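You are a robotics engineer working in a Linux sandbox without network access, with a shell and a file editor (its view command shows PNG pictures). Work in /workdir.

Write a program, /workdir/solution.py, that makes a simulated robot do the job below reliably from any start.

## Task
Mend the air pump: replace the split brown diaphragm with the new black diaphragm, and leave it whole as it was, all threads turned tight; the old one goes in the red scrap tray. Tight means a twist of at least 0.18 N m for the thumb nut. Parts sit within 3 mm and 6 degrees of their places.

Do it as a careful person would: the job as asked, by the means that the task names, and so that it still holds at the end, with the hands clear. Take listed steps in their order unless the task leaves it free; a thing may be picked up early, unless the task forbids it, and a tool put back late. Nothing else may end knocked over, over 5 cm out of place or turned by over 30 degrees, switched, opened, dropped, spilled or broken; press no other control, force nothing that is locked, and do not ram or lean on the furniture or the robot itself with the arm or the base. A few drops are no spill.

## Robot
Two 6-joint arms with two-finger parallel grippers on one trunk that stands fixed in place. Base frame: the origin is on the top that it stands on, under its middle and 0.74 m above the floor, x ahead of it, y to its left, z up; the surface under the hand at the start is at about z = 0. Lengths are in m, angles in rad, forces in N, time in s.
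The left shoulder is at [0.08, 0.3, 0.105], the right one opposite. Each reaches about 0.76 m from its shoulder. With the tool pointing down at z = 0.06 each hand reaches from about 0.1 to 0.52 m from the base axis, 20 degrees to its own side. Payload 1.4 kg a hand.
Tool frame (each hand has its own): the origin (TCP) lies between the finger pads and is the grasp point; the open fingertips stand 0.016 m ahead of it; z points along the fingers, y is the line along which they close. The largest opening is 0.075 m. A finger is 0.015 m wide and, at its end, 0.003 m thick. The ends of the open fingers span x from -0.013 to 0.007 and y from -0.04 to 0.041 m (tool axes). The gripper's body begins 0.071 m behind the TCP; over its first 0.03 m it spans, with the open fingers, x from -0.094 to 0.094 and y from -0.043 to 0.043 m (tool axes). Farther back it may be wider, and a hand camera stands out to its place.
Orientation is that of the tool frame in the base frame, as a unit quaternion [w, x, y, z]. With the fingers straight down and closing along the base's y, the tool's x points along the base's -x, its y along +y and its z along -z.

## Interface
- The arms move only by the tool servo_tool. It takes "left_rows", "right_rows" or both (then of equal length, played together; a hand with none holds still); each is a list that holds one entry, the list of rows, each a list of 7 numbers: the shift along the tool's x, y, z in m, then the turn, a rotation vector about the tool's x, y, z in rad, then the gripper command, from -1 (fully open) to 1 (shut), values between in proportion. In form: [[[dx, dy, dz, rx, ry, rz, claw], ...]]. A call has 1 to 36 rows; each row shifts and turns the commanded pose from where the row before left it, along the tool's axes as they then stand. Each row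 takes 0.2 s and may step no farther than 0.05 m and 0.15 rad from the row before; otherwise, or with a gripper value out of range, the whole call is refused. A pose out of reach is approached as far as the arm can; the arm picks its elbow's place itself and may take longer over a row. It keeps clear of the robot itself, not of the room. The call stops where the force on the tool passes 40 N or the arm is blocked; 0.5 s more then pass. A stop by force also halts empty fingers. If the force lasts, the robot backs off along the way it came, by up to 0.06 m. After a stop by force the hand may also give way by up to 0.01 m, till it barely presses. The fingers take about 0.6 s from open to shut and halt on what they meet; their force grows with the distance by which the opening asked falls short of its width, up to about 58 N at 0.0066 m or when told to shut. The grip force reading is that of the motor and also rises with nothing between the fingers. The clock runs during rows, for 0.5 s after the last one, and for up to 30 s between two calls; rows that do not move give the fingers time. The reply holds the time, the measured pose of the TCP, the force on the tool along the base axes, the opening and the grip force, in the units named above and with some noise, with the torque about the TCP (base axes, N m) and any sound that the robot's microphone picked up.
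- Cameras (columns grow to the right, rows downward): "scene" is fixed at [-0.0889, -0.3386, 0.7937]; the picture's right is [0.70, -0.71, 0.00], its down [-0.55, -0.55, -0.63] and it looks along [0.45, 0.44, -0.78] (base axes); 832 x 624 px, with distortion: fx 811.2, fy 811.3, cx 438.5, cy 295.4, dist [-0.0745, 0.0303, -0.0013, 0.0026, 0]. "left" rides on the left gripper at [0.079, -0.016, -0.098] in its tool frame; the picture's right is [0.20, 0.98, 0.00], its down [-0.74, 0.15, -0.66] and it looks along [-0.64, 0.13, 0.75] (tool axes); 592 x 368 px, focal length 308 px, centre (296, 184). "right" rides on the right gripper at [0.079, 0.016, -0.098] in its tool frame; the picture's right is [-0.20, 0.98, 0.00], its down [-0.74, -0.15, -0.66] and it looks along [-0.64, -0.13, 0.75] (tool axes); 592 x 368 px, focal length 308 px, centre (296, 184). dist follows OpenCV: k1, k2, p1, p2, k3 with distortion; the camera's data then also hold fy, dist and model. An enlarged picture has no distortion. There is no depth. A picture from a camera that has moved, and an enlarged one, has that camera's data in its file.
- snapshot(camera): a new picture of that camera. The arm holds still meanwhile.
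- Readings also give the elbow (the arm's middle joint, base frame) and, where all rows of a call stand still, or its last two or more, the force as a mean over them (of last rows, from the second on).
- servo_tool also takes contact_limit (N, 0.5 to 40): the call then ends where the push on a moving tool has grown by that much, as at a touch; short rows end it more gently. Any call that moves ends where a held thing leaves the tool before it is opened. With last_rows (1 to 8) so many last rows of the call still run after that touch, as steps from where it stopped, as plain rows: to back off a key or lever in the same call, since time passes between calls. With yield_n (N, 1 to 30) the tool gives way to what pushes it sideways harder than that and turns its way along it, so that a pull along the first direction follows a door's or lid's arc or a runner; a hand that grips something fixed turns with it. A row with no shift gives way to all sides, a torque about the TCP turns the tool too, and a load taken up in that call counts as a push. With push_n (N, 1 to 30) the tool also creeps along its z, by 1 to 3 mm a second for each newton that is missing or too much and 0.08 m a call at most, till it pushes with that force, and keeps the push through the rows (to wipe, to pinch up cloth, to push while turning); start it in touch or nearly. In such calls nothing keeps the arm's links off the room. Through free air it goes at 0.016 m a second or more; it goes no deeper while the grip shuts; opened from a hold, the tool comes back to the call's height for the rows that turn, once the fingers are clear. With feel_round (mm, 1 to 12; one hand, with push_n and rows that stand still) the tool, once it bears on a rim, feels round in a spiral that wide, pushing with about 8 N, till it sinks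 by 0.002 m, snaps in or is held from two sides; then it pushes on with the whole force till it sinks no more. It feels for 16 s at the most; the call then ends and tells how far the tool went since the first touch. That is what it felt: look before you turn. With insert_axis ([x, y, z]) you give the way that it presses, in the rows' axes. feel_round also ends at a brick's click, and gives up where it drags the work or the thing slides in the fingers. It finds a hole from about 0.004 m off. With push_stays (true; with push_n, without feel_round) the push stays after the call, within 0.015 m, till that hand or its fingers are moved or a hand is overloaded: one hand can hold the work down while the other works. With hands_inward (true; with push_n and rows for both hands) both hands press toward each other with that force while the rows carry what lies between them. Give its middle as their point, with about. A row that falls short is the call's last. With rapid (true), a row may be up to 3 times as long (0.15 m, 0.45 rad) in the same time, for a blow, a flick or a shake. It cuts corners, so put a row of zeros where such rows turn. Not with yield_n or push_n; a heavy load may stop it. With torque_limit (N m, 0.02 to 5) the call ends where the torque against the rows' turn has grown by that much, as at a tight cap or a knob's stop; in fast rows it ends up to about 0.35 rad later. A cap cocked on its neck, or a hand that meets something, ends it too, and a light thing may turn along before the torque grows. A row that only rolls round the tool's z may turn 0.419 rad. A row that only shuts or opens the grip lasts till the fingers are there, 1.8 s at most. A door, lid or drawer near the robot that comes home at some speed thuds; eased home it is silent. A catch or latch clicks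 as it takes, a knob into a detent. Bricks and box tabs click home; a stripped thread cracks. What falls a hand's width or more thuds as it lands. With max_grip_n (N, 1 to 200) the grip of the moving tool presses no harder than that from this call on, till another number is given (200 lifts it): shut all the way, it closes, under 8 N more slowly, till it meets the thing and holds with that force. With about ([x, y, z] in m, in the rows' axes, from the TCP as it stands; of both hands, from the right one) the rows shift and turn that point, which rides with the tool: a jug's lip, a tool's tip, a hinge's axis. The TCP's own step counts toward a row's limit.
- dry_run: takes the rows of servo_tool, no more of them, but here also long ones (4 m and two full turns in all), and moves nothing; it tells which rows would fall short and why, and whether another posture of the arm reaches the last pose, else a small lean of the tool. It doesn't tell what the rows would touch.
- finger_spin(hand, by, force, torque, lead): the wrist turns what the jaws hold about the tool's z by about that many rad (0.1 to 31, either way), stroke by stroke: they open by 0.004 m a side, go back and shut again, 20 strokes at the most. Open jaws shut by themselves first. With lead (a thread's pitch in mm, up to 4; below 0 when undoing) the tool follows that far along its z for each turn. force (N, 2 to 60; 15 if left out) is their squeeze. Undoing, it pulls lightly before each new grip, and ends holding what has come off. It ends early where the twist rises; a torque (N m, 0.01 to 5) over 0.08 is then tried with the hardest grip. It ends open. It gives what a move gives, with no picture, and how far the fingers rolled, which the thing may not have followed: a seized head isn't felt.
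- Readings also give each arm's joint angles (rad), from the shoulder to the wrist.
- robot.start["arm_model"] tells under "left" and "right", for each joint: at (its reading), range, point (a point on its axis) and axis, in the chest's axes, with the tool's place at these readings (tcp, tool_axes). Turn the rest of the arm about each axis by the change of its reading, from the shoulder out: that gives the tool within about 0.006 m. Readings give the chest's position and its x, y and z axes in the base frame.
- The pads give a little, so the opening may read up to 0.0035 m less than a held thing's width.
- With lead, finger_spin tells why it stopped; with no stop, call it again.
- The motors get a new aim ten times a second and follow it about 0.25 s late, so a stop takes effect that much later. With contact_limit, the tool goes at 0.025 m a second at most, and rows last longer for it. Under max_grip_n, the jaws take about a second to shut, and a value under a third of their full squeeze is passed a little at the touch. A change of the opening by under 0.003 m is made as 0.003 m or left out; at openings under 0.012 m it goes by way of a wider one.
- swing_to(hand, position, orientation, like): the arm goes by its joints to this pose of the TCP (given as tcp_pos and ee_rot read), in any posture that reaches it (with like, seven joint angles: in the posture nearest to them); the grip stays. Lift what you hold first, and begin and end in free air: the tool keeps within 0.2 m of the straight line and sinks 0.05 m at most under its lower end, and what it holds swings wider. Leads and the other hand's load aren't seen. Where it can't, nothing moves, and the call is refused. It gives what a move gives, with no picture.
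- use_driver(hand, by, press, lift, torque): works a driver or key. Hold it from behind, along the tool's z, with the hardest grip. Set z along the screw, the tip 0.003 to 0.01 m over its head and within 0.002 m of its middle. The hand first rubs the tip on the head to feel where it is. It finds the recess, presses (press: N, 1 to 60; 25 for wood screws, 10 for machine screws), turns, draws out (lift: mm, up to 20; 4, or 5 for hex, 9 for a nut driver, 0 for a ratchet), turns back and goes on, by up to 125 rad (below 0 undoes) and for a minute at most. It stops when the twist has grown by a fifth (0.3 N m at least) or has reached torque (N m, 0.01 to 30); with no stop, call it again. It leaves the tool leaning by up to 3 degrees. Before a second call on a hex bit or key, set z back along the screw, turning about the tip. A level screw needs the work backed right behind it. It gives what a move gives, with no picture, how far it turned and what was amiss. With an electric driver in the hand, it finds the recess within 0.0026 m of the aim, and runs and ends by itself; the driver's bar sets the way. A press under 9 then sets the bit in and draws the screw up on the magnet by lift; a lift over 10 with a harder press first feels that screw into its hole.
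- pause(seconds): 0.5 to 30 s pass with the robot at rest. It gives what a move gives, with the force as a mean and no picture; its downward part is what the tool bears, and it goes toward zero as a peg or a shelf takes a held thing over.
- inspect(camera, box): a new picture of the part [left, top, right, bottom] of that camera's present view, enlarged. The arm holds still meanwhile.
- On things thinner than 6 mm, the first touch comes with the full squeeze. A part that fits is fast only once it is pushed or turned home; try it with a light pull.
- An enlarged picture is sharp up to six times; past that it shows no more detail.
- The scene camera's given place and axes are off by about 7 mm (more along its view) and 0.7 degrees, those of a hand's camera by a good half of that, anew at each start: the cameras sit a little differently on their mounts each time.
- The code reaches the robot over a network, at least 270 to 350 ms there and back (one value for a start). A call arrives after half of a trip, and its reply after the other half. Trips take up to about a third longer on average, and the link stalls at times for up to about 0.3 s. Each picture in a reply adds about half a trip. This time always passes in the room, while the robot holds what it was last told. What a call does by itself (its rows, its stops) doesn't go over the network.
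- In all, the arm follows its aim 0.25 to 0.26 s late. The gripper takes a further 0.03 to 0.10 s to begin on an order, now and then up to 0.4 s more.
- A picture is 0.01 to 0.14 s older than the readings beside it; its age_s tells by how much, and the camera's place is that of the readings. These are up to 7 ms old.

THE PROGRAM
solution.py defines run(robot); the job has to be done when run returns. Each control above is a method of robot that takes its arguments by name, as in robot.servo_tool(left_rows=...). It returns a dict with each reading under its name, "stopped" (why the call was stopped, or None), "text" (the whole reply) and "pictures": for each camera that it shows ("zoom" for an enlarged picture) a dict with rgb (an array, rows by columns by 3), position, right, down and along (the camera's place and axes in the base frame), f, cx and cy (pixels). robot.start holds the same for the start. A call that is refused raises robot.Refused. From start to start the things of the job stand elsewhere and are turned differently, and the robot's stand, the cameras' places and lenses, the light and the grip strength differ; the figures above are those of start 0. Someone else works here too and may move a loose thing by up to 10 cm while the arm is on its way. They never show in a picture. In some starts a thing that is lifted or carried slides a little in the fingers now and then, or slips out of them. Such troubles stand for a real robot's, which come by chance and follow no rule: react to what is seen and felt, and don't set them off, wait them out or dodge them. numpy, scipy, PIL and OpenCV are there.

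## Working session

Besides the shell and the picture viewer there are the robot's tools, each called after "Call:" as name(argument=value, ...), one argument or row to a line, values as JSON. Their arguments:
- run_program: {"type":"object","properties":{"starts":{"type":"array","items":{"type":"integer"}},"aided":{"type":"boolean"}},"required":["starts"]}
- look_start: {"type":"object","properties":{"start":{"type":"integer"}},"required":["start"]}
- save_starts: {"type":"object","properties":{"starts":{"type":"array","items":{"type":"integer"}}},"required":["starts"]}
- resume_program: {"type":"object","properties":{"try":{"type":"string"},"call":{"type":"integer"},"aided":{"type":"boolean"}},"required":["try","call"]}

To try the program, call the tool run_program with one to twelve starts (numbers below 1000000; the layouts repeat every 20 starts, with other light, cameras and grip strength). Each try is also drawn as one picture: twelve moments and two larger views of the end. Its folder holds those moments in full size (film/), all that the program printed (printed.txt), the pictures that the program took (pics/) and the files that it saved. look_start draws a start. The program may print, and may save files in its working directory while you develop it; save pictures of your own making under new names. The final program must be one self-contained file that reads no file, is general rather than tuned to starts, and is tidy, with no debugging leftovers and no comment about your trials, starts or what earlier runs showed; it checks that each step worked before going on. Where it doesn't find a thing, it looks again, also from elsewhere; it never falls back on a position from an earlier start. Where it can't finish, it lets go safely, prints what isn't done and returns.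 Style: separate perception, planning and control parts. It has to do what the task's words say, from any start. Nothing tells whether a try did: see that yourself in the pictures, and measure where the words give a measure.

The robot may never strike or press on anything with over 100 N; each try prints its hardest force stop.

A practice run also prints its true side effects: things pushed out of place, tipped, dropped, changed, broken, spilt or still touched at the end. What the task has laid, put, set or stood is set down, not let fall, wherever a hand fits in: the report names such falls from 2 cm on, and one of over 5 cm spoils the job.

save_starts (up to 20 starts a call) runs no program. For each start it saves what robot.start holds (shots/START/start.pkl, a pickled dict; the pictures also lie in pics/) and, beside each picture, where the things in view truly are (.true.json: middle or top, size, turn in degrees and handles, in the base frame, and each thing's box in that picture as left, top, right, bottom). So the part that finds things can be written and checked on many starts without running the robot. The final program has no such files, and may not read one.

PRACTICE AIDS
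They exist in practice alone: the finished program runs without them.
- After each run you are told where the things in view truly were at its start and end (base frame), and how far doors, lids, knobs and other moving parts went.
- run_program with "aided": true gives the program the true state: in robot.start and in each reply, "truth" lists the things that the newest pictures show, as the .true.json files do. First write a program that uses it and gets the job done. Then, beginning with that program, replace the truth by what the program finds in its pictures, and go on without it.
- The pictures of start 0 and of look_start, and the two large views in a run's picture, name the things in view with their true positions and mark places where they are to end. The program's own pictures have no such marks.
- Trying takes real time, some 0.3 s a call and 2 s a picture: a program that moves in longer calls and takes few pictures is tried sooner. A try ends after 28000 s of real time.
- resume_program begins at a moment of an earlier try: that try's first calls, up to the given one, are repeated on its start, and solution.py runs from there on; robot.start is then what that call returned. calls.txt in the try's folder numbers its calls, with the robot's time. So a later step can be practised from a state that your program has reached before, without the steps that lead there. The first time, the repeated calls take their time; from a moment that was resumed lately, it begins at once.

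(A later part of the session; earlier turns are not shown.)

```bash
cd /workdir && cat src/00_head.py src/40_kin.py src/30_parts.py
```

```text
"""Mend the air pump: swap its split diaphragm for the new one and close it up again.

The grid printed on the project board serves as a calibration plate. Every picture is registered
to it, which tells where a hand truly is, and the parts are found by fitting their edges.
"""
from collections import Counter
from copy import copy
from dataclasses import dataclass, replace
from functools import cache, cached_property, partial
from itertools import dropwhile, groupby, islice, product

import cv2
import numpy as np
from numpy.linalg import inv, norm
from scipy.spatial import ConvexHull, cKDTree
from scipy.spatial.transform import Rotation

MM = 0.001
DEG = np.pi / 180
UP = np.array([0.0, 0.0, 1.0])
ZERO = np.zeros(3)


class Trouble(Exception):
    """A step has not worked."""


class Lost(Trouble):
    """A part is not where it was thought to be."""

    def __init__(self, part, how="is not to be seen where it was"):
        super().__init__(f"the {part.name} {how}")
        self.part = part


# ======================================================================================
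# Geometry: poses are 4 x 4 matrices
# ======================================================================================

def rot(vector):
    return cv2.Rodrigues(np.asarray(vector, float))[0]


def rotvec(R):
    return Rotation.from_matrix(R).as_rotvec()


def frame(R=np.eye(3), p=(0, 0, 0)):
    T = np.eye(4)
    T[:3, :3], T[:3, 3] = R, p
    return T


def flat(x=0.0, y=0.0, z=0.0, yaw=0.0):
    return frame(rot([0, 0, yaw]), (x, y, z))


def apply(T, points):
    return np.asarray(points) @ T[:3, :3].T + T[:3, 3]


def raised(T, dz):
    return flat(z=dz) @ T


def nudged(T, twist):
    """T shifted and turned about its own origin, along the axes of the frame it is given in."""
    return frame(rot(twist[3:]) @ T[:3, :3], T[:3, 3] + twist[:3])


def difference(A, B):
    """The twist that nudges A onto B."""
    return np.r_[B[:3, 3] - A[:3, 3], rotvec(B[:3, :3] @ A[:3, :3].T)]


def between(A, B, shift, turn):
    """Poses on the straight way from A to B, without A."""
    twist = difference(A, B)
    count = max(1, int(np.ceil(max(norm(twist[:3]) / shift, norm(twist[3:]) / turn))))
    return [nudged(A, twist * (k + 1) / count) for k in range(count)]


def about(point, turn):
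    """The motion that turns by a rotation vector about a point."""
    R = rot(turn)
    return frame(R, point - R @ point)


def lever_to(offset):
    """The matrix that gives, from a pose's twist, the twist of one that rides with it at this offset."""
    lever = np.eye(6)
    lever[:3, 3:] = np.cross(np.eye(3), offset).T
    return lever


def carried(covariance, offset):
    return lever_to(offset) @ covariance @ lever_to(offset).T


def unit(v):
    return np.asarray(v, float) / max(norm(v), 1e-12)


def wrap(angle):
    return (angle + np.pi) % (2 * np.pi) - np.pi


def angle_about(axis, a, b):
    return np.arctan2(axis @ np.cross(a, b), a @ b - (axis @ a) * (axis @ b))


def yaw_of(T):
    return np.arctan2(T[1, 0], T[0, 0])


def tilt_of(T):
    return np.arccos(np.clip(T[2, 2], -1, 1))


def pointing_down(position, heading, lean=0.0):
    """A tool pose with the fingers down, leaning toward the heading, along which the hand's camera looks."""
    return frame(rot([0, 0, heading]) @ rot([0, -lean, 0]) @ np.diag([-1.0, 1.0, -1.0]), position)

# ======================================================================================
# Planning: the arm's kinematics and how far its true pose lies from its readings
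# ======================================================================================

WRIST = np.array([-0.044, 0, -0.1])  # a point on the axis about which the hand rolls, in the tool's frame


class Kinematics:
    """A yaw joint, three parallel pitch joints, and a wrist whose last two axes meet."""
    MARGINS = np.array([0.05, 0.05, 0.10, 0.10, 0.10, 0.06])
    STIFFNESS = np.array([80.0, 80, 80, 10, 10, 10])

    def __init__(self, model, chest):
        self.used = [i for i, axis in enumerate(model["axis"]) if any(axis)]
        self.at = np.array(model["at"])[self.used]
        self.axes = np.array([unit(model["axis"][i]) for i in self.used]) @ chest[:3, :3].T
        self.points = apply(chest, np.array(model["point"])[self.used])
        self.low, self.high = np.array(model["range"])[self.used].T
        u, _, vt = np.linalg.svd(np.array(model["tool_axes"]).T)
        self.tool = chest @ frame(u @ vt, model["tcp"])
        a, p = self.axes, self.points
        self.wrist = p[5] + a[5] * ((p[4] - p[5]) @ a[5])
        self.wrist_in_tool = apply(inv(self.tool), self.wrist)
        self.base = p[0]

    def chain(self, q):
        """Joint axes, points on them and the tool's pose."""
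        T, axes, points = np.eye(4), [], []
        for axis, point, angle in zip(self.axes, self.points, q - self.at):
            axes.append(T[:3, :3] @ axis)
            points.append(apply(T, point))
            T = T @ about(point, axis * angle)
        return np.array(axes), np.array(points), T @ self.tool

    def forward(self, q):
        return self.chain(q)[2]

    def inverse(self, T):
        """Joint angles with the elbow up, and the least room that a joint has left (below 0: out of reach)."""
        a, p = self.axes, self.points
        normal, d = a[1], np.zeros(6)
        d[0] = angle_about(a[0], self.wrist - p[0], apply(T, self.wrist_in_tool) - p[0])
        T = about(p[0], -a[0] * d[0]) @ T
        turn = T[:3, :3] @ self.tool[:3, :3].T
        roll_axis = turn @ a[5]
        d[4] = ((np.arcsin(np.clip(roll_axis @ normal, -1, 1)) - np.arcsin(a[5] @ normal))
                * np.sign(np.cross(a[4], a[5]) @ normal))
        pitch = angle_about(normal, rot(a[4] * d[4]) @ a[5], roll_axis)
        d[5] = rotvec(rot(-a[4] * d[4]) @ rot(-normal * pitch) @ turn) @ a[5]
        reach = apply(T, self.wrist_in_tool) + rot(normal * pitch) @ (p[3] - self.wrist) - p[1]
        upper, fore = p[2] - p[1], p[3] - p[2]
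        cosine = (reach @ reach - upper @ upper - fore @ fore) / (2 * norm(upper) * norm(fore))
        bent = angle_about(normal, upper, fore)
        d[2] = np.sign(bent) * np.arccos(np.clip(cosine, -1, 1)) - bent
        d[1] = angle_about(normal, upper + rot(normal * d[2]) @ fore, reach)
        d[3] = pitch - d[1] - d[2]
        q = self.at + d
        q[5] = wrap(q[5])
        room = (np.minimum(q - self.low, self.high - q) - self.MARGINS).min()
        return q, min(room, 3 * (0.97 - cosine))

    def loaded(self, T, force, point):
        """The aim at which the soft joints, with the tool held at T, exert a force at a point."""
        q = self.inverse(T)[0]
        axes, points, _ = self.chain(q)
        return self.forward(q + np.cross(axes, apply(T, point) - points) @ force / self.STIFFNESS)


class PoseError:
    """Learns, from looks at the grid, the twist between the tool's read pose and its true one.

    A Kalman filter over joint offsets, joint sag and small offsets at the base and at the tool;
    what the last look leaves unexplained is applied near the pose where it was taken.
    """
    MEAN = np.r_[0, -0.007, 0.01, 0.015, 0, 0, -0.02, -0.035, -0.05, np.zeros(12)]
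    SPREAD = np.r_[[0.025] * 6, [0.02] * 3, [0.016] * 2, 0.003, [0.007] * 2, 0.03, [0.001] * 3, [0.006] * 3]
    SCATTER = np.r_[[0.6 * MM] * 3, [0.003] * 3]
    CENTRE = np.array([0.3, 0, 0])

    def __init__(self, kinematics):
        self.kinematics = kinematics
        self.state, self.covariance = self.MEAN.copy(), np.diag(self.SPREAD ** 2)
        self.last = None

    def terms(self, read):
        axes, points, _ = self.kinematics.chain(self.kinematics.inverse(read)[0])
        tcp, R = read[:3, 3], read[:3, :3]
        joints = np.r_[np.cross(axes, tcp - points).T, axes.T]
        levers = np.cross(axes, apply(read, WRIST) - points)[:, 2]
        return np.c_[joints, (joints * levers)[:, 1:4], lever_to(tcp - self.CENTRE), np.kron(np.eye(2), R)]

    def base(self):
        """Where the arm's foot seems to stand, to judge by the wrist's true place near it."""
        near = pointing_down(self.kinematics.base + [0.14, 0, 0], 0)
        return (self.kinematics.base + apply(self.true(near), WRIST) - apply(near, WRIST)) * [1, 1, 0]

    def twist(self, read):
        twist = self.terms(read) @ self.state
        if self.last is not None:
            apart = difference(self.last[0], read)
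            twist += self.last[1] * np.exp(-(norm(apart[:3]) / 0.12) ** 2 - (norm(apart[3:]) / 0.9) ** 2)
        return twist

    def true(self, read):
        return nudged(read, self.twist(read))

    def read(self, true):
        read = true
        for _ in range(2):
            read = nudged(true, -self.twist(read))
        return read

    def doubt(self, read):
        A = self.terms(read)
        return A @ self.covariance @ A.T + np.diag(self.SCATTER ** 2)

    def learn(self, read, true, covariance):
        A, twist = self.terms(read), difference(read, true)
        gain = self.covariance @ A.T @ inv(self.doubt(read) + covariance)
        self.state = self.state + gain @ (twist - A @ self.state)
        self.covariance = self.covariance - gain @ A @ self.covariance
        self.last = read, twist - A @ self.state


class Arm:
    """One arm's model, in terms of the tool's true pose."""

    def __init__(self, side, start):
        self.side = side
        self.kinematics = Kinematics(start["arm_model"][side], frame(np.array(start["chest axes"]).T, start["chest position"]))
        self.error = PoseError(self.kinematics)
        self.base, self.mount, self.mishaps = self.kinematics.base * [1, 1, 0], np.eye(4), []

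    def azimuth(self, point):
        return np.arctan2(point[1] - self.base[1], point[0] - self.base[0])

    def room(self, pose):
        return self.kinematics.inverse(self.error.read(pose))[1]

    def swing(self, start, goal):
        """Poses from start to goal with the joints turning evenly."""
        a, b = (self.kinematics.inverse(self.error.read(pose))[0] for pose in (start, goal))
        count = int(np.abs(b - a).max() / 0.1) + 1
        return [self.error.true(self.kinematics.forward(a + (b - a) * k / count)) for k in range(1, count)] + [goal]


# ======================================================================================
# Perception: the parts, in millimetres, each with its origin under its middle
# ======================================================================================

BLACK = (-5.0, -0.95), (-0.15, 0.15), (-0.16, 0.22)
BLUE = (-3.0, -0.15), (-0.5, -0.08), (0.05, 0.45)
BRASS = (-2.6, 0.3), (0.05, 0.55), (-2.5, -0.55)
BROWN = (-3.0, -0.25), (0.19, 0.6), (-0.45, -0.03)
RED = (-2.4, 0.2), (0.45, 2.0), (-0.3, 0.25)
TAN = (-3.0, -0.3), (0.13, 0.48), (-0.62, -0.2)

BLOCK = [Box((-77.5, -27.7, 0), (77.5, 27.7, 21))]
STUDS = [Cylinder(x, 3, 22, 66) for x in (-66, 66)] + [Cylinder(x, 2, 67) for x in (-66, 66)]
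STUD = [Cylinder(0, 3, 1, 8), Cylinder(0, 2, 9)]
WORKS = [Cylinder(-44, 6, 22, 38), Cylinder(-44, 2.7, 38, 48), Box((22, -19, 22), (52, 19, 30)),
         Box((27, -10, 30), (47, 10, 34))]
BOSS = [Cylinder(-12, 10.5, 22, 29.5), Cylinder(-12, 9.1, 31)]
CUP = [Cylinder(0, 13.9, 0, 12), Cylinder(0, 2.5, 12, 25), Cylinder(0, 1.5, 26)]
BAR = [Box((-50, -9, 0), (30, 9, 8)), Cylinder(-41, 3.3, 8), Cylinder(-9, 3.3, 8)]
MAGNET = [Box((30, -9, 0), (50, 9, 9))]
HOOD = [Box((-77.7, -27.9, 0), (77.7, 27.9, 35.6)), Cylinder(-66, 3.7, 36), Cylinder(66, 3.7, 36)]
KNOB = [Cylinder(0, 7.5, 0, 5), Cylinder(0, 12.4, 5, 16), Cylinder(0, 3.1, 16)]
WALL = [Box((41.5, -44, 0), (44, 44, 21), sharp=False), Wire(np.array([[(44, -34, 21), (44, 34, 21)]]) * MM)]
DISH = [Box((-42, -42, 0), (42, 42, 4), sharp=False)] + sum((placed(WALL, flat(yaw=k * np.pi / 2)) for k in range(4)), [])


@dataclass(eq=False)
class Kind:
    """How a part looks and how it is handled."""
    patches: dict  # its shapes by colour; the first colour is the one that is searched for
    period: float  # the turn after which it looks the same again; 0 if it is round
    tilts: tuple = (0,)  # at which it may lie
    pinch: tuple = (0, 0, 0)  # the point between the pads
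    width: float = 0
    grip: float = 0
    entry: float = 0  # the height over its seat at which its holes meet their pins
    rise: float = 0  # the height over its seat at which it is clear of the pump
    slants: tuple = ((0, 0),)  # the rolls and pitches, in degrees, at which it may be propped on something
    spares: tuple = ()  # other points, as x and z in millimetres, at which it can be pinched where room is short

    @cached_property
    def footprint(self):
        return np.unique(edge_points(sum(self.patches.values(), []), 0.012).round(3) * [1, 1, 0], axis=0)


NUT = Kind({BRASS: KNOB}, 0, (0, 90 * DEG, np.pi), (0, 0, 10.5 * MM), 25 * MM, 30, 9 * MM, 22 * MM)
COVER = Kind({BROWN: HOOD}, np.pi, (0,), (0, 0, 20 * MM), 56 * MM, 20, 12 * MM, 54 * MM,
             ((0, 0), (0, 18), (0, -18), (25, 0), (-25, 0), (55, 0), (-55, 0), (90, 0)), ((0, 31), (30, 24), (-30, 24)))
LEVER = Kind({BLACK: MAGNET, None: BAR}, 2 * np.pi, (0,), (15 * MM, 0, 4 * MM), 18 * MM, 20, 11 * MM, 35 * MM,
             ((0, 0), (0, 14), (0, -14), (0, 30), (0, -30)), ((-2, 4), (36, 4), (-22, 4)))
NEW = Kind({BLACK: CUP}, 0, (0, 28 * DEG, 90 * DEG, 131 * DEG), (0, 0, 6 * MM), 28 * MM, 15, 9 * MM, 35 * MM,
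           spares=((0, 2), (0, -1)))
OLD = replace(NEW, patches={TAN: CUP})
TRAY = Kind({RED: DISH}, np.pi / 2)
CHASSIS = Kind({BLUE: BLOCK}, 2 * np.pi)


class Part:
    """A thing that lies at a pose, sits on the pump, or is in a hand.

    `seat` is its place on the pump and `sits` where it is there, both in the pump's frame. A part is `lost` while its
    pose is only a guess, and `astray` from when it gets lost till it is set down again.
    """

    def __init__(self, name, kind, seat=None, sits=False):
        self.name, self.kind, self.seat = name, kind, seat
        self.pose, self.sits, self.lost, self.astray = None, seat if sits else None, not sits, False

    @property
    def patches(self):
        return self.kind.patches

    @property
    def shapes(self):
        return [shape for shapes in self.kind.patches.values() for shape in shapes]

    @property
    def period(self):
        return self.kind.period

    def place(self, pose):
        """Takes a new pose, or among those that look the same the one that is turned least from the last."""
        if self.period and self.pose is not None:
            pose = pose @ flat(yaw=-self.period * np.round(wrap(yaw_of(pose) - yaw_of(self.pose)) / self.period))
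        self.pose, self.sits, self.lost = pose, None, False

    def resting(self, tilt=0.0):
        """Its pose when it lies over the origin."""
        pose = frame(rot([0, tilt, 0]))
        return raised(pose, -apply(pose, edge_points(self.shapes))[:, 2].min())


class Bench:
    """What is known of the board and the things on it."""

    def __init__(self):
        self.board = None
        self.nuts = [Part(f"thumb nut {k + 1}", NUT, flat(x * MM, 0, 58 * MM), sits=True) for k, x in enumerate((-66, 66))]
        self.cover = Part("cover", COVER, flat(z=22 * MM), sits=True)
        self.lever = Part("lever", LEVER, flat(-3 * MM, 0, 38 * MM), sits=True)
        self.old = Part("old diaphragm", OLD, flat(-12 * MM, 0, 22 * MM), sits=True)
        self.new = Part("new diaphragm", NEW, self.old.seat)
        self.tray = Part("scrap tray", TRAY)
        self.pump = Pump(self)
        self.parts = [self.pump, self.tray, *self.nuts, self.cover, self.lever, self.old, self.new]

    def pose_of(self, part):
        return part.pose if part.sits is None else self.pump.pose @ part.sits

    def loose(self, *left_out):
        """The other things whose places are known; what sits on the pump counts with it."""
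        return [part for part in self.parts if part not in left_out and part.sits is None and not part.lost]

    def things(self, *left_out):
        return [placed(part.shapes_without(left_out) if part is self.pump else part.shapes, part.pose)
                for part in self.loose(*left_out)]

    def others(self, *left_out):
        return [shape for shapes in self.things(*left_out) for shape in shapes]

    def twins(self, part):
        """The shapes that have a part's colour but belong to other things."""
        known = self.loose(part) + self.pump.members([part]) * (not self.pump.lost and part is not self.pump)
        return [shape for other in known for colour in set(other.kind.patches) & set(part.patches) - {None}
                for shape in placed(other.kind.patches[colour], self.pose_of(other))]

    def levels(self, points, *left_out):
        """The heights of what lies under these points."""
        eye = points.mean(0) + 20 * UP
        first = hits(eye, points * [1, 1, 0] - eye, placed(BOARD, self.board) + self.others(*left_out))
        return eye[2] * (1 - np.minimum(first, 1))


class Pump(Part):
    """The chassis with whatever sits on it; the nuts, which go up and down, do not count as its edges."""

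    def __init__(self, bench):
        super().__init__("pump", CHASSIS)
        self.bench = bench

    @property
    def closed(self):
        return self.bench.cover.sits is not None

    @property
    def patches(self):
        return {BROWN: placed(HOOD, self.bench.cover.sits)} if self.closed else self.kind.patches

    @property
    def period(self):
        return np.pi if self.closed else self.kind.period

    @property
    def shapes(self):
        return self.shapes_without(())

    def place(self, pose):
        """Where it turns out that its coil is at the other end, the outer parts keep their places in the room."""
        before = self.pose
        super().place(pose)
        if before is not None and self.pose[:3, 0] @ before[:3, 0] < 0:
            for part in (*self.bench.nuts, self.bench.cover):
                part.seat = flat(yaw=np.pi) @ part.seat

    def members(self, left_out):
        """The parts on the pump that are not hidden under the cover."""
        bench = self.bench
        inner = [bench.lever, bench.old, bench.new] if not self.closed or bench.cover in left_out else []
        return [part for part in (*bench.nuts, bench.cover, *inner) if part.sits is not None and part not in left_out]

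    def shapes_without(self, left_out):
        members, shapes = self.members(left_out), BLOCK + STUDS
        if self.bench.cover not in members:
            shapes = shapes + WORKS + (BOSS if self.bench.old.sits is None and self.bench.new.sits is None else [])
        return shapes + [shape for part in members for shape in placed(part.shapes, part.sits, part.kind is not NUT)]
```

```bash
cd /workdir && cat src/32_find.py src/20_shapes.py
```

```text
# ======================================================================================
# Perception: finding the parts
# ======================================================================================

TOES = 0.115  # how far ahead the robot's feet reach


class Likeness:
    """Tells how well a part's colour fills its outline at a pose, and ends there."""
    SAMPLES = np.mgrid[0:1:26j, 0:1:26j].reshape(2, -1).T

    def __init__(self, views, part, bench=None):
        self.views, self.part, self.shapes = views, part, part.shapes
        self.others, twins = (bench.others(part), bench.twins(part)) if bench else ([], [])
        self.colour, self.patch = next(iter(part.patches.items()))
        self.points = edge_points(self.patch, 12 * MM)
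        self.middle = (self.points.min(0) + self.points.max(0)) / 2 if part.period else np.array(part.kind.pinch)
        self.taken = [view.mask(clouds(self.others)) for view in views]
        self.explained = [cv2.dilate(view.mask(clouds(twins)), np.ones((7, 7), np.uint8)) for view in views]

    def in_view(self, pose, view, taken, explained):
        uv, camera = view.project(apply(pose, self.points)), inv(pose) @ view.pose
        pad = 0.2 * np.ptp(uv, axis=0).min() + 1
        uv = uv.min(0) - pad + self.SAMPLES * (np.ptp(uv, axis=0) + 2 * pad)
        rays = view.rays(uv) @ camera[:3, :3].T
        depths = hits(camera[:3, 3], rays, self.patch)
        inside = np.isfinite(depths) & (depths < hits(camera[:3, 3], rays, self.shapes) + 1e-6)
        coloured, shown = sample(view.match(self.colour), uv), view.shows(uv, 0) & (sample(explained, uv) == 0)
        if self.colour == BLACK and (shown & inside).any() and (shown & ~inside).any():
            shades = sample(view.tones, uv)[:, 0]
            dark = np.percentile(shades[shown & inside], 65)
            step = max(np.percentile(shades[shown & ~inside], 35) - dark, 0.4)
            coloured = coloured * np.clip(2 - 3 * (shades - dark) / step, 0, 1)
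        shown &= (sample(taken, uv) == 0) | inside & (coloured > 0.5)
        area = max((shown & inside).sum(), 1)
        fill, spill = coloured[shown & inside].sum() / area, coloured[shown & ~inside].sum() / area
        return fill / (1 + 1.4 * spill), (shown & inside).sum() / max(inside.sum(), 1)

    def __call__(self, pose):
        """The likeness, and the share of the part that shows in each view."""
        likeness, shown = np.array([self.in_view(pose, *view) for view in zip(self.views, self.taken, self.explained)]).T
        return likeness @ shown / max(shown.sum(), 1e-6), shown

    def score(self, pose):
        likeness, shown = self(pose)
        return likeness * min(1, 0.4 + shown.mean())

    def climb(self, pose, axes):
        """The pose nearby that is most alike, after shifts along and turns about these of the six axes."""
        best, extent = self.score(pose), np.ptp(self.points, axis=0).max()
        axes = [axis for axis in axes if axis < 3 or None not in self.part.patches]
        for size, axis, sign in product(np.array([4, 4, 2, 2, 1, 1]) * extent / 30, axes, (-1, 1)):
            step = np.eye(3)[axis % 3] * sign * size
            trial = (flat(*step) if axis < 3 else about(apply(pose, self.middle), step * 2 / extent)) @ pose
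            score = self.score(trial)
            if score > best:
                pose, best = trial, score
        return pose


class Sighting:
    """A part's pose, fitted to views from a guess, and how much speaks for it."""
    FLAT = 3 * MM, 3 * MM, 0, 0, 0, 0.04
    FREE = 3 * MM, 3 * MM, 3 * MM, 0.12, 0.12, 0.12

    def __init__(self, judge, guess, spread=FLAT, start=None):
        fit = Fit(judge.views, judge.shapes, guess, spread, judge.others, start, level=spread is self.FLAT)
        self.pose, self.support, self.found = fit.pose, fit.support, fit.found
        self.likeness, shown = judge(fit.pose)
        self.shown = shown.mean()
        self.score = (self.likeness + self.support) * min(1, 0.4 + self.shown)
        alike = self.likeness > 0.4 and self.support > 0.25 and self.likeness + self.support > 0.9 and self.found > 10
        self.good = alike or self.support > 0.6 and self.found > 100


def best_of(sightings):
    return max((sighting for sighting in sightings if sighting and sighting.good), key=lambda s: s.score, default=None)


def blobs(judge, board):
    """The middles of the patches in the first view that have a part's colour and size and lie on or near the board."""
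    view, found, middles = judge.views[0], [], []
    mask = (view.match(judge.colour) > 0.5) & (view.covered == 0) & (judge.explained[0] == 0)
    for shade in np.arange(-0.9, -2.8, -0.3) if judge.colour == BLACK else [np.inf]:
        darker = (mask & (view.tones[..., 0] < view.grey[0] + shade)).astype(np.uint8)
        _, _, stats, centres = cv2.connectedComponentsWithStats(cv2.morphologyEx(darker, cv2.MORPH_OPEN, np.ones((3, 3))))
        for area, centre in zip(stats[1:, cv2.CC_STAT_AREA], centres[1:]):
            spot = view.on_plane(centre, BOARD_TOP + judge.middle[2])
            share = area / (np.ptp(judge.points, axis=0)[:2].prod() * (view.f / norm(spot - view.eye)) ** 2)
            if spot[0] > TOES and beyond_rim(board, spot) < 0.15 and 0.12 < share < 4:
                found.append((abs(np.log(share)) + sample(judge.taken[0], centre[None])[0], np.sqrt(area), centre))
    for _, size, centre in sorted(found, key=lambda entry: entry[0]):
        if all(norm(centre - other) > size / 3 for other in middles):
            middles.append(centre)
    return middles[:8]


def turns(part, tilt):
    if part.period:
        return np.arange(0, part.period, 15 * DEG)
    return np.arange(12) * 30 * DEG if 0 < tilt < np.pi else [0.0]


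def centred(judge, pose, point):
    return flat(*point - apply(pose, judge.middle)) @ pose


def lying_poses(judge, bench, pixel):
    """The poses at which a part could lie on something level, with its colour at this pixel of the first view."""
    part, heights = judge.part, np.arange(70) * MM
    for tilt in part.kind.tilts:
        lying = part.resting(tilt)
        spots = np.array([judge.views[0].on_plane(pixel, height + apply(lying, judge.middle)[2]) for height in heights])
        levels = bench.levels(spots, part)
        for spot in spots[np.abs(levels - heights) < 0.5 * MM]:
            yield from (centred(judge, flat(yaw=yaw) @ lying, spot) for yaw in turns(part, tilt))


def propped_poses(judge, pixel, pose):
    """The poses of a part at any slant, at the height where the views agree best on what is at this pixel."""
    part = judge.part
    spots = [judge.views[0].on_plane(pixel, height) for height in np.arange(8, 100, 6) * MM]
    spot = max(spots, key=lambda spot: judge.score(centred(judge, pose, spot)))
    for tilt, (roll, pitch) in product(part.kind.tilts, part.kind.slants):
        slanted = frame(rot([0, tilt + pitch * DEG, 0]) @ rot([roll * DEG, 0, 0]))
        yield from (centred(judge, flat(yaw=yaw) @ slanted, spot) for yaw in turns(part, tilt))


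def likeliest(judge, poses, count):
    """The best of the poses, with scores; by its edges too for a part that is not coloured all over."""
    def promise(pose):
        if None in judge.part.patches:
            fit = Fit(judge.views[:2], judge.shapes, pose, [2 * MM] * 2 + [0] * 3 + [0.1], reaches=(4, 2, 1))
            return judge.score(pose) / 2 + fit.support * min(1, fit.count / 30)
        return judge.score(pose)

    return sorted(((promise(pose), pose) for pose in poses), key=lambda entry: -entry[0])[:count]


def leads(view, part, bench):
    """The points at which a part may be, to judge by one view, with scores."""
    judge = Likeness([view], part, bench)
    found = [entry for pixel in blobs(judge, bench.board) for entry in likeliest(judge, lying_poses(judge, bench, pixel), 1)]
    return [(score - 2 * beyond_rim(bench.board, pose[:3, 3]), apply(pose, part.kind.pinch))
            for score, pose in found if score > 0.3]


def search(views, part, bench):
    """The best sighting of a part in the first view, judged by all views, if it is a convincing one."""
    judge, starts = Likeness(views, part, bench), []
    ranked = [(likeliest(judge, lying_poses(judge, bench, pixel), 4), pixel) for pixel in blobs(judge, bench.board)]
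    for lying, pixel in sorted((entry for entry in ranked if entry[0]), key=lambda entry: -entry[0][0][0])[:2]:
        starts += [(judge.climb(pose, (0, 1, 5)), False) for _, pose in lying]
        if part.seat is not None:
            propped = likeliest(judge, propped_poses(judge, pixel, lying[0][1]), 3)
            starts += [(judge.climb(pose, range(6)), True) for _, pose in propped]
    if part.seat is not None and not bench.pump.lost:
        starts.append((raised(bench.pump.pose @ part.seat, 3 * MM), True))
    sightings = []
    for pose, propped in starts:
        sighting = Sighting(judge, pose, Sighting.FREE if propped or abs(np.sin(tilt_of(pose))) > 0.1 else Sighting.FLAT)
        sighting.score -= 0.1 * propped + (0 if part.period else 0.6 * sighting.support)
        if sighting.likeness > 0.5 and sighting.support > 0.4 and sighting.shown > 0.3:
            sightings.append(sighting)
    return best_of(sightings)


def sight_again(views, part, bench):
    """A sighting of a loose part, or of the pump, about where it was."""
    judge = Likeness(views, part, bench)
    return (best_of([Sighting(judge, part.pose)])
            or best_of([Sighting(judge, judge.climb(part.pose, (0, 1)))]))


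def sight_seated(views, part, bench):
    """The best sighting of a part on its pins, at any height."""
    guess, judge = raised(bench.pump.pose @ part.seat, 3 * MM), Likeness(views, part, bench)
    spread = (0.7 * MM, 0.7 * MM, 8 * MM, 0.01, 0.07, 0.015) if part.period else (0.5 * MM, 0.5 * MM, 8 * MM, 0.02, 0.02, 0)
    return best_of(Sighting(judge, guess, spread, raised(guess, dz * MM)) for dz in (-3, 0.5, 4, 8))


def sight_held(views, part, tool, grasp, gap, slipped):
    """A sighting of a held part, whose pose is that of the tool moved by as much as the part has slid."""
    squash = np.diag([1, gap / part.kind.width if gap < 0.88 * part.kind.width else 1, 1, 1])
    held = copy(part)
    held.kind = replace(part.kind, patches={colour: placed(shapes, squash @ grasp) for colour, shapes in part.patches.items()})
    judge = Likeness(views, held)
    if not slipped:
        return Sighting(judge, tool, (0.5 * MM, 0.7 * MM, 2 * MM, 0.01, 0.02, 0.015))
    along, swing = (3 * MM, 0.15) if part.period else (0.3 * MM, 0.03)
    starts = [moved(tool, np.array([0, 0, z * MM, 0, k * swing, 0])) for z, k in ((4, 0), (8, 0), (-4, 0), (2, 1), (2, -1))]
    return max((Sighting(judge, tool, (along, 0.7 * MM, 6 * MM, 0.01, swing, 0.015), start) for start in starts),
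               key=lambda sighting: sighting.score)


def sight_stud(views, nut, bench):
    """The nut's seat on the pump, from its stud, beside which the cover has some play."""
    seat = bench.pump.pose @ nut.seat
    fit = Fit(views, STUD, seat, [1 * MM] * 2 + [0] * 4, placed(nut.shapes, nut.pose), reaches=(8, 6, 4, 3, 2, 1.5, 1))
    return inv(bench.pump.pose) @ fit.pose if fit.support > 0.3 and fit.found > 10 else nut.seat


def pump_stays_down(view, bench, part, rise):
    """Whether the pump stands as it did, rather than tipping over an edge after a part that has been lifted."""
    def found(tip):
        return Fit([view], bench.pump.shapes, bench.pump.pose @ tip, [1 * MM] * 2 + [0] * 3 + [0.005],
                   placed(part.shapes, part.pose)).found

    edges = np.array([(78, 0, 0), (-78, 0, 0), (0, 28, 0), (0, -28, 0)]) * MM
    return found(np.eye(4)) > max(found(about(edge, np.cross(UP, edge) * rise / (edge @ (edge - part.seat[:3, 3]))))
                                  for edge in edges)


def intruder(view, patch, bench):
    """A loose part that turns out to lie on a patch of the board which was thought to be bare."""
    bare = (view.mask([patch]) > 0) & (view.mask(clouds(bench.others())) == 0) & (view.covered == 0)
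    for part in bench.loose():
        if bare.sum() > 50 and view.match(next(iter(part.patches)))[bare].mean() > 0.1:
            for score, point in leads(view, part, bench):
                if score > 0.55 and norm(point - patch.mean(0)) < 0.1 and norm(point - part.pose[:3, 3]) > 0.03:
                    return part
    return None


def is_on_pins(part, sits):
    """Whether a part, at this pose in the pump's frame, has its holes over its pins."""
    off = difference(part.seat, sits)
    straight = tilt_of(sits) < 10 * DEG and (not part.period or abs(off[5]) < 4 * DEG)
    return straight and norm(off[:2]) < 3 * MM and off[2] < part.kind.entry - 1.5 * MM


def is_seated(part):
    return part.sits is not None and is_on_pins(part, part.sits) and abs(lift_of(part)) < 3 * MM


def lift_of(part):
    """How far above its seat a part sits."""
    return part.sits[2, 3] - part.seat[2, 3]


def touches_something(bench, part):
    outline = apply(part.pose, edge_points(part.shapes))
    around = np.vstack([outline + 3 * MM * spoke for spoke in Cylinder.spokes(np.arange(4) * np.pi / 2)])
    return bench.levels(around, part).max() > BOARD_TOP + 2 * MM


def lies_in_tray(bench, part):
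    middle = apply(inv(bench.tray.pose) @ part.pose, part.kind.pinch)
    return np.abs(middle[:2]).max() < 0.035 and middle[2] < 0.022


# ======================================================================================
# Perception: fitting the edges of known shapes to pictures
# ======================================================================================

def points_along(a, b, step):
    count = max(2, int(norm(np.subtract(b, a)) / step))
    shares = (np.arange(count)[:, None] + 0.5) / count
    return a + shares * np.subtract(b, a), np.tile(unit(np.subtract(b, a)), (count, 1))


class Wire:
    """Straight edges that hide nothing."""
    normals, sharp = None, True

    def __init__(self, segments):
        self.segments = np.array(segments, float)

    def edges(self, eye, step):
        return [points_along(a, b, step) for a, b in self.segments]


class Box(Wire):
    """Corners in millimetres; the edges of one that is not sharp are not looked for in pictures."""

    def __init__(self, low, high, sharp=True):
        low, high, self.sharp = np.array(low) * MM, np.array(high) * MM, sharp
        corners = [np.where(pick, high, low) for pick in np.ndindex(2, 2, 2)]
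        super().__init__([(a, b) for a in corners for b in corners if (b > a).sum() == 1 and (b >= a).all()])
        self.normals, self.offsets = np.r_[np.eye(3), -np.eye(3)], np.r_[high, -low]


class Cylinder:
    """Upright, on the x axis, in millimetres; without a top it is just a circle, as the rim of a hole is."""
    sharp = True

    def __init__(self, x, radius, bottom, top=None):
        self.middle, self.radius = np.array([x * MM, 0, 0]), radius * MM
        self.heights, self.normals = [z * MM for z in (bottom, top) if z is not None], None
        if top is not None:
            sides = self.spokes(np.arange(20) * np.pi / 10)
            self.normals = np.r_[sides, [UP, -UP]]
            self.offsets = np.r_[sides @ self.middle + 0.985 * self.radius, top * MM, -bottom * MM]

    @staticmethod
    def spokes(angles):
        return np.c_[np.cos(angles), np.sin(angles), np.zeros(len(angles))]

    def edges(self, eye, step):
        spokes = self.spokes(np.linspace(0, 2 * np.pi, max(12, int(2 * np.pi * self.radius / step)), endpoint=False))
        edges = [(self.middle + self.radius * spokes + UP * z, np.cross(UP, spokes)) for z in self.heights]
        x, y, _ = eye - self.middle
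        if len(self.heights) == 2 and np.hypot(x, y) > 1.2 * self.radius:
            for spoke in self.spokes(np.arctan2(y, x) + np.array([-1, 1]) * np.arccos(self.radius / np.hypot(x, y))):
                edges.append(points_along(*(self.middle + self.radius * spoke + UP * z for z in self.heights), step))
        return edges


class Placed:
    """A shape that is moved to a pose, and perhaps squashed with it."""

    def __init__(self, shape, pose, sharp=True):
        self.shape, self.pose, self.normals, self.sharp = shape, pose, None, shape.sharp and sharp
        if shape.normals is not None:
            self.normals = shape.normals @ inv(pose[:3, :3])
            self.offsets = shape.offsets + self.normals @ pose[:3, 3]

    def edges(self, eye, step):
        return [(apply(self.pose, points), directions @ self.pose[:3, :3].T)
                for points, directions in self.shape.edges(apply(inv(self.pose), eye), step)]


def placed(shapes, pose, sharp=True):
    return [Placed(shape, pose, sharp) for shape in shapes]


def edge_points(shapes, step=6 * MM):
    return np.vstack([points for shape in shapes for points, _ in shape.edges(UP, step)])


def clouds(shapes):
    return [edge_points([shape], 12 * MM) for shape in shapes]


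def hits(eye, rays, shapes):
    """Where each ray first meets one of the shapes, in lengths of that ray."""
    first = np.full(len(rays), np.inf)
    for shape in shapes:
        if shape.normals is not None:
            slopes = rays @ shape.normals.T + 1e-12
            crossings = (shape.offsets - 0.1 * MM - shape.normals @ eye) / slopes
            enter = np.where(slopes < 0, crossings, 0).max(1)
            leave = np.where(slopes > 0, crossings, np.inf).min(1)
            first = np.where(enter < leave, np.minimum(first, enter), first)
    return first


def outline(view, shapes, pose, others=()):
    """The edge points that should show: in the shape's frame, as pixels, and the edges' outward normals there."""
    eye = apply(inv(pose), view.eye)
    step = max(4 * norm(eye) / view.f, 0.5 * MM)
    edges = [edge for shape in shapes if shape.sharp for edge in shape.edges(eye, step)]
    points, directions = (np.vstack(column) for column in zip(*edges))
    keep = view.shows(view.project(apply(pose, points)))
    points, directions = points[keep], directions[keep]
    world = apply(pose, points)
    keep = np.minimum(hits(eye, points - eye, shapes), hits(view.eye, world - view.eye, others)) > 1
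    points, directions, uv = points[keep], directions[keep], view.project(world[keep])
    along = view.project(apply(pose, points + 1e-4 * directions)) - uv
    along /= norm(along, axis=1, keepdims=True) + 1e-12
    normals = along[:, ::-1] * [-1, 1]
    inward = ((uv - uv.sum(0) / max(len(uv), 1)) * normals).sum(1) < 0
    return points, uv, np.where(inward[:, None], -normals, normals)


def nearest_edges(view, uv, normals, reach):
    """For each point, the offset along its normal to an edge in the picture, and how clear that edge is."""
    offsets = np.arange(-np.ceil(2.5 * reach), np.ceil(2.5 * reach) + 0.1, 0.5)
    du, dv = (sample(gradient, uv[:, None] + normals[:, None] * offsets[:, None]) for gradient in view.gradients)
    nu, nv = normals[:, 0, None, None], normals[:, 1, None, None]
    across, along = norm(du * nu + dv * nv, axis=-1), norm(du * nv - dv * nu, axis=-1)
    middle = across[:, 1:-1]
    peaks = (middle >= across[:, :-2]) & (middle > across[:, 2:]) & (middle > 2 * along[:, 1:-1])
    clarity = peaks * middle ** 2 / (middle ** 2 + 0.025 ** 2)
    best, index = (clarity * np.exp(-0.5 * (offsets[1:-1] / reach) ** 2)).argmax(1), np.arange(len(uv))
    left, centre, right = (across[index, best + k] for k in range(3))
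    shift = np.clip(0.25 * (left - right) / np.minimum(left - 2 * centre + right, -1e-9), -0.5, 0.5)
    return offsets[best + 1] + shift, clarity[index, best]


def moved(pose, twist):
    return pose @ frame(rot(twist[3:]), twist[:3])


class Fit:
    """The pose at which the shapes' edges best match the views.

    `spread` tells how far the pose may lie from the guess, along and about the shapes' own axes or, with `level`,
    the base's. `support` is the share of the edge points that were found. Light makes outlines swell or shrink a
    little, which is allowed for.
    """
    SWELL = 0.25 * MM

    def __init__(self, views, shapes, guess, spread, others=(), start=None, reaches=(6, 4, 3, 2, 1.5, 1, 1), level=False):
        self.pose, swell, spin = (guess if start is None else start).copy(), 0.0, np.eye(7)
        if level:
            spin[:6, :6] = np.kron(np.eye(2), guess[:3, :3])
        prior = spin.T @ np.diag(np.maximum(np.r_[spread, self.SWELL], 1e-6) ** -2.0) @ spin
        for reach in reaches:
            off = inv(guess) @ self.pose
            information, pull = prior.copy(), -prior @ np.r_[off[:3, 3], rotvec(off[:3, :3]), swell]
            self.found = self.count = 0
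            for view in views:
                points, uv, normals = outline(view, shapes(view) if callable(shapes) else shapes, self.pose, others)
                scale = view.f / norm(apply(self.pose, points) - view.eye, axis=1)
                offsets, clarity = nearest_edges(view, uv + normals * (swell * scale)[:, None], normals, reach)
                J = np.array([((view.project(apply(moved(self.pose, 1e-5 * step), points)) - uv) * normals).sum(1) / 1e-5
                              for step in np.eye(6)] + [scale]).T
                weighted = J.T * clarity / (1 + (offsets / reach) ** 2) ** 2 / 4
                information += weighted @ J
                pull += weighted @ offsets
                self.found += clarity[np.abs(offsets) < 1.2].sum()
                self.count += len(points)
            step = np.linalg.solve(information, pull)
            self.pose, swell = moved(self.pose, step[:6]), swell + step[6]
        self.support = self.found / max(self.count, 1)
```

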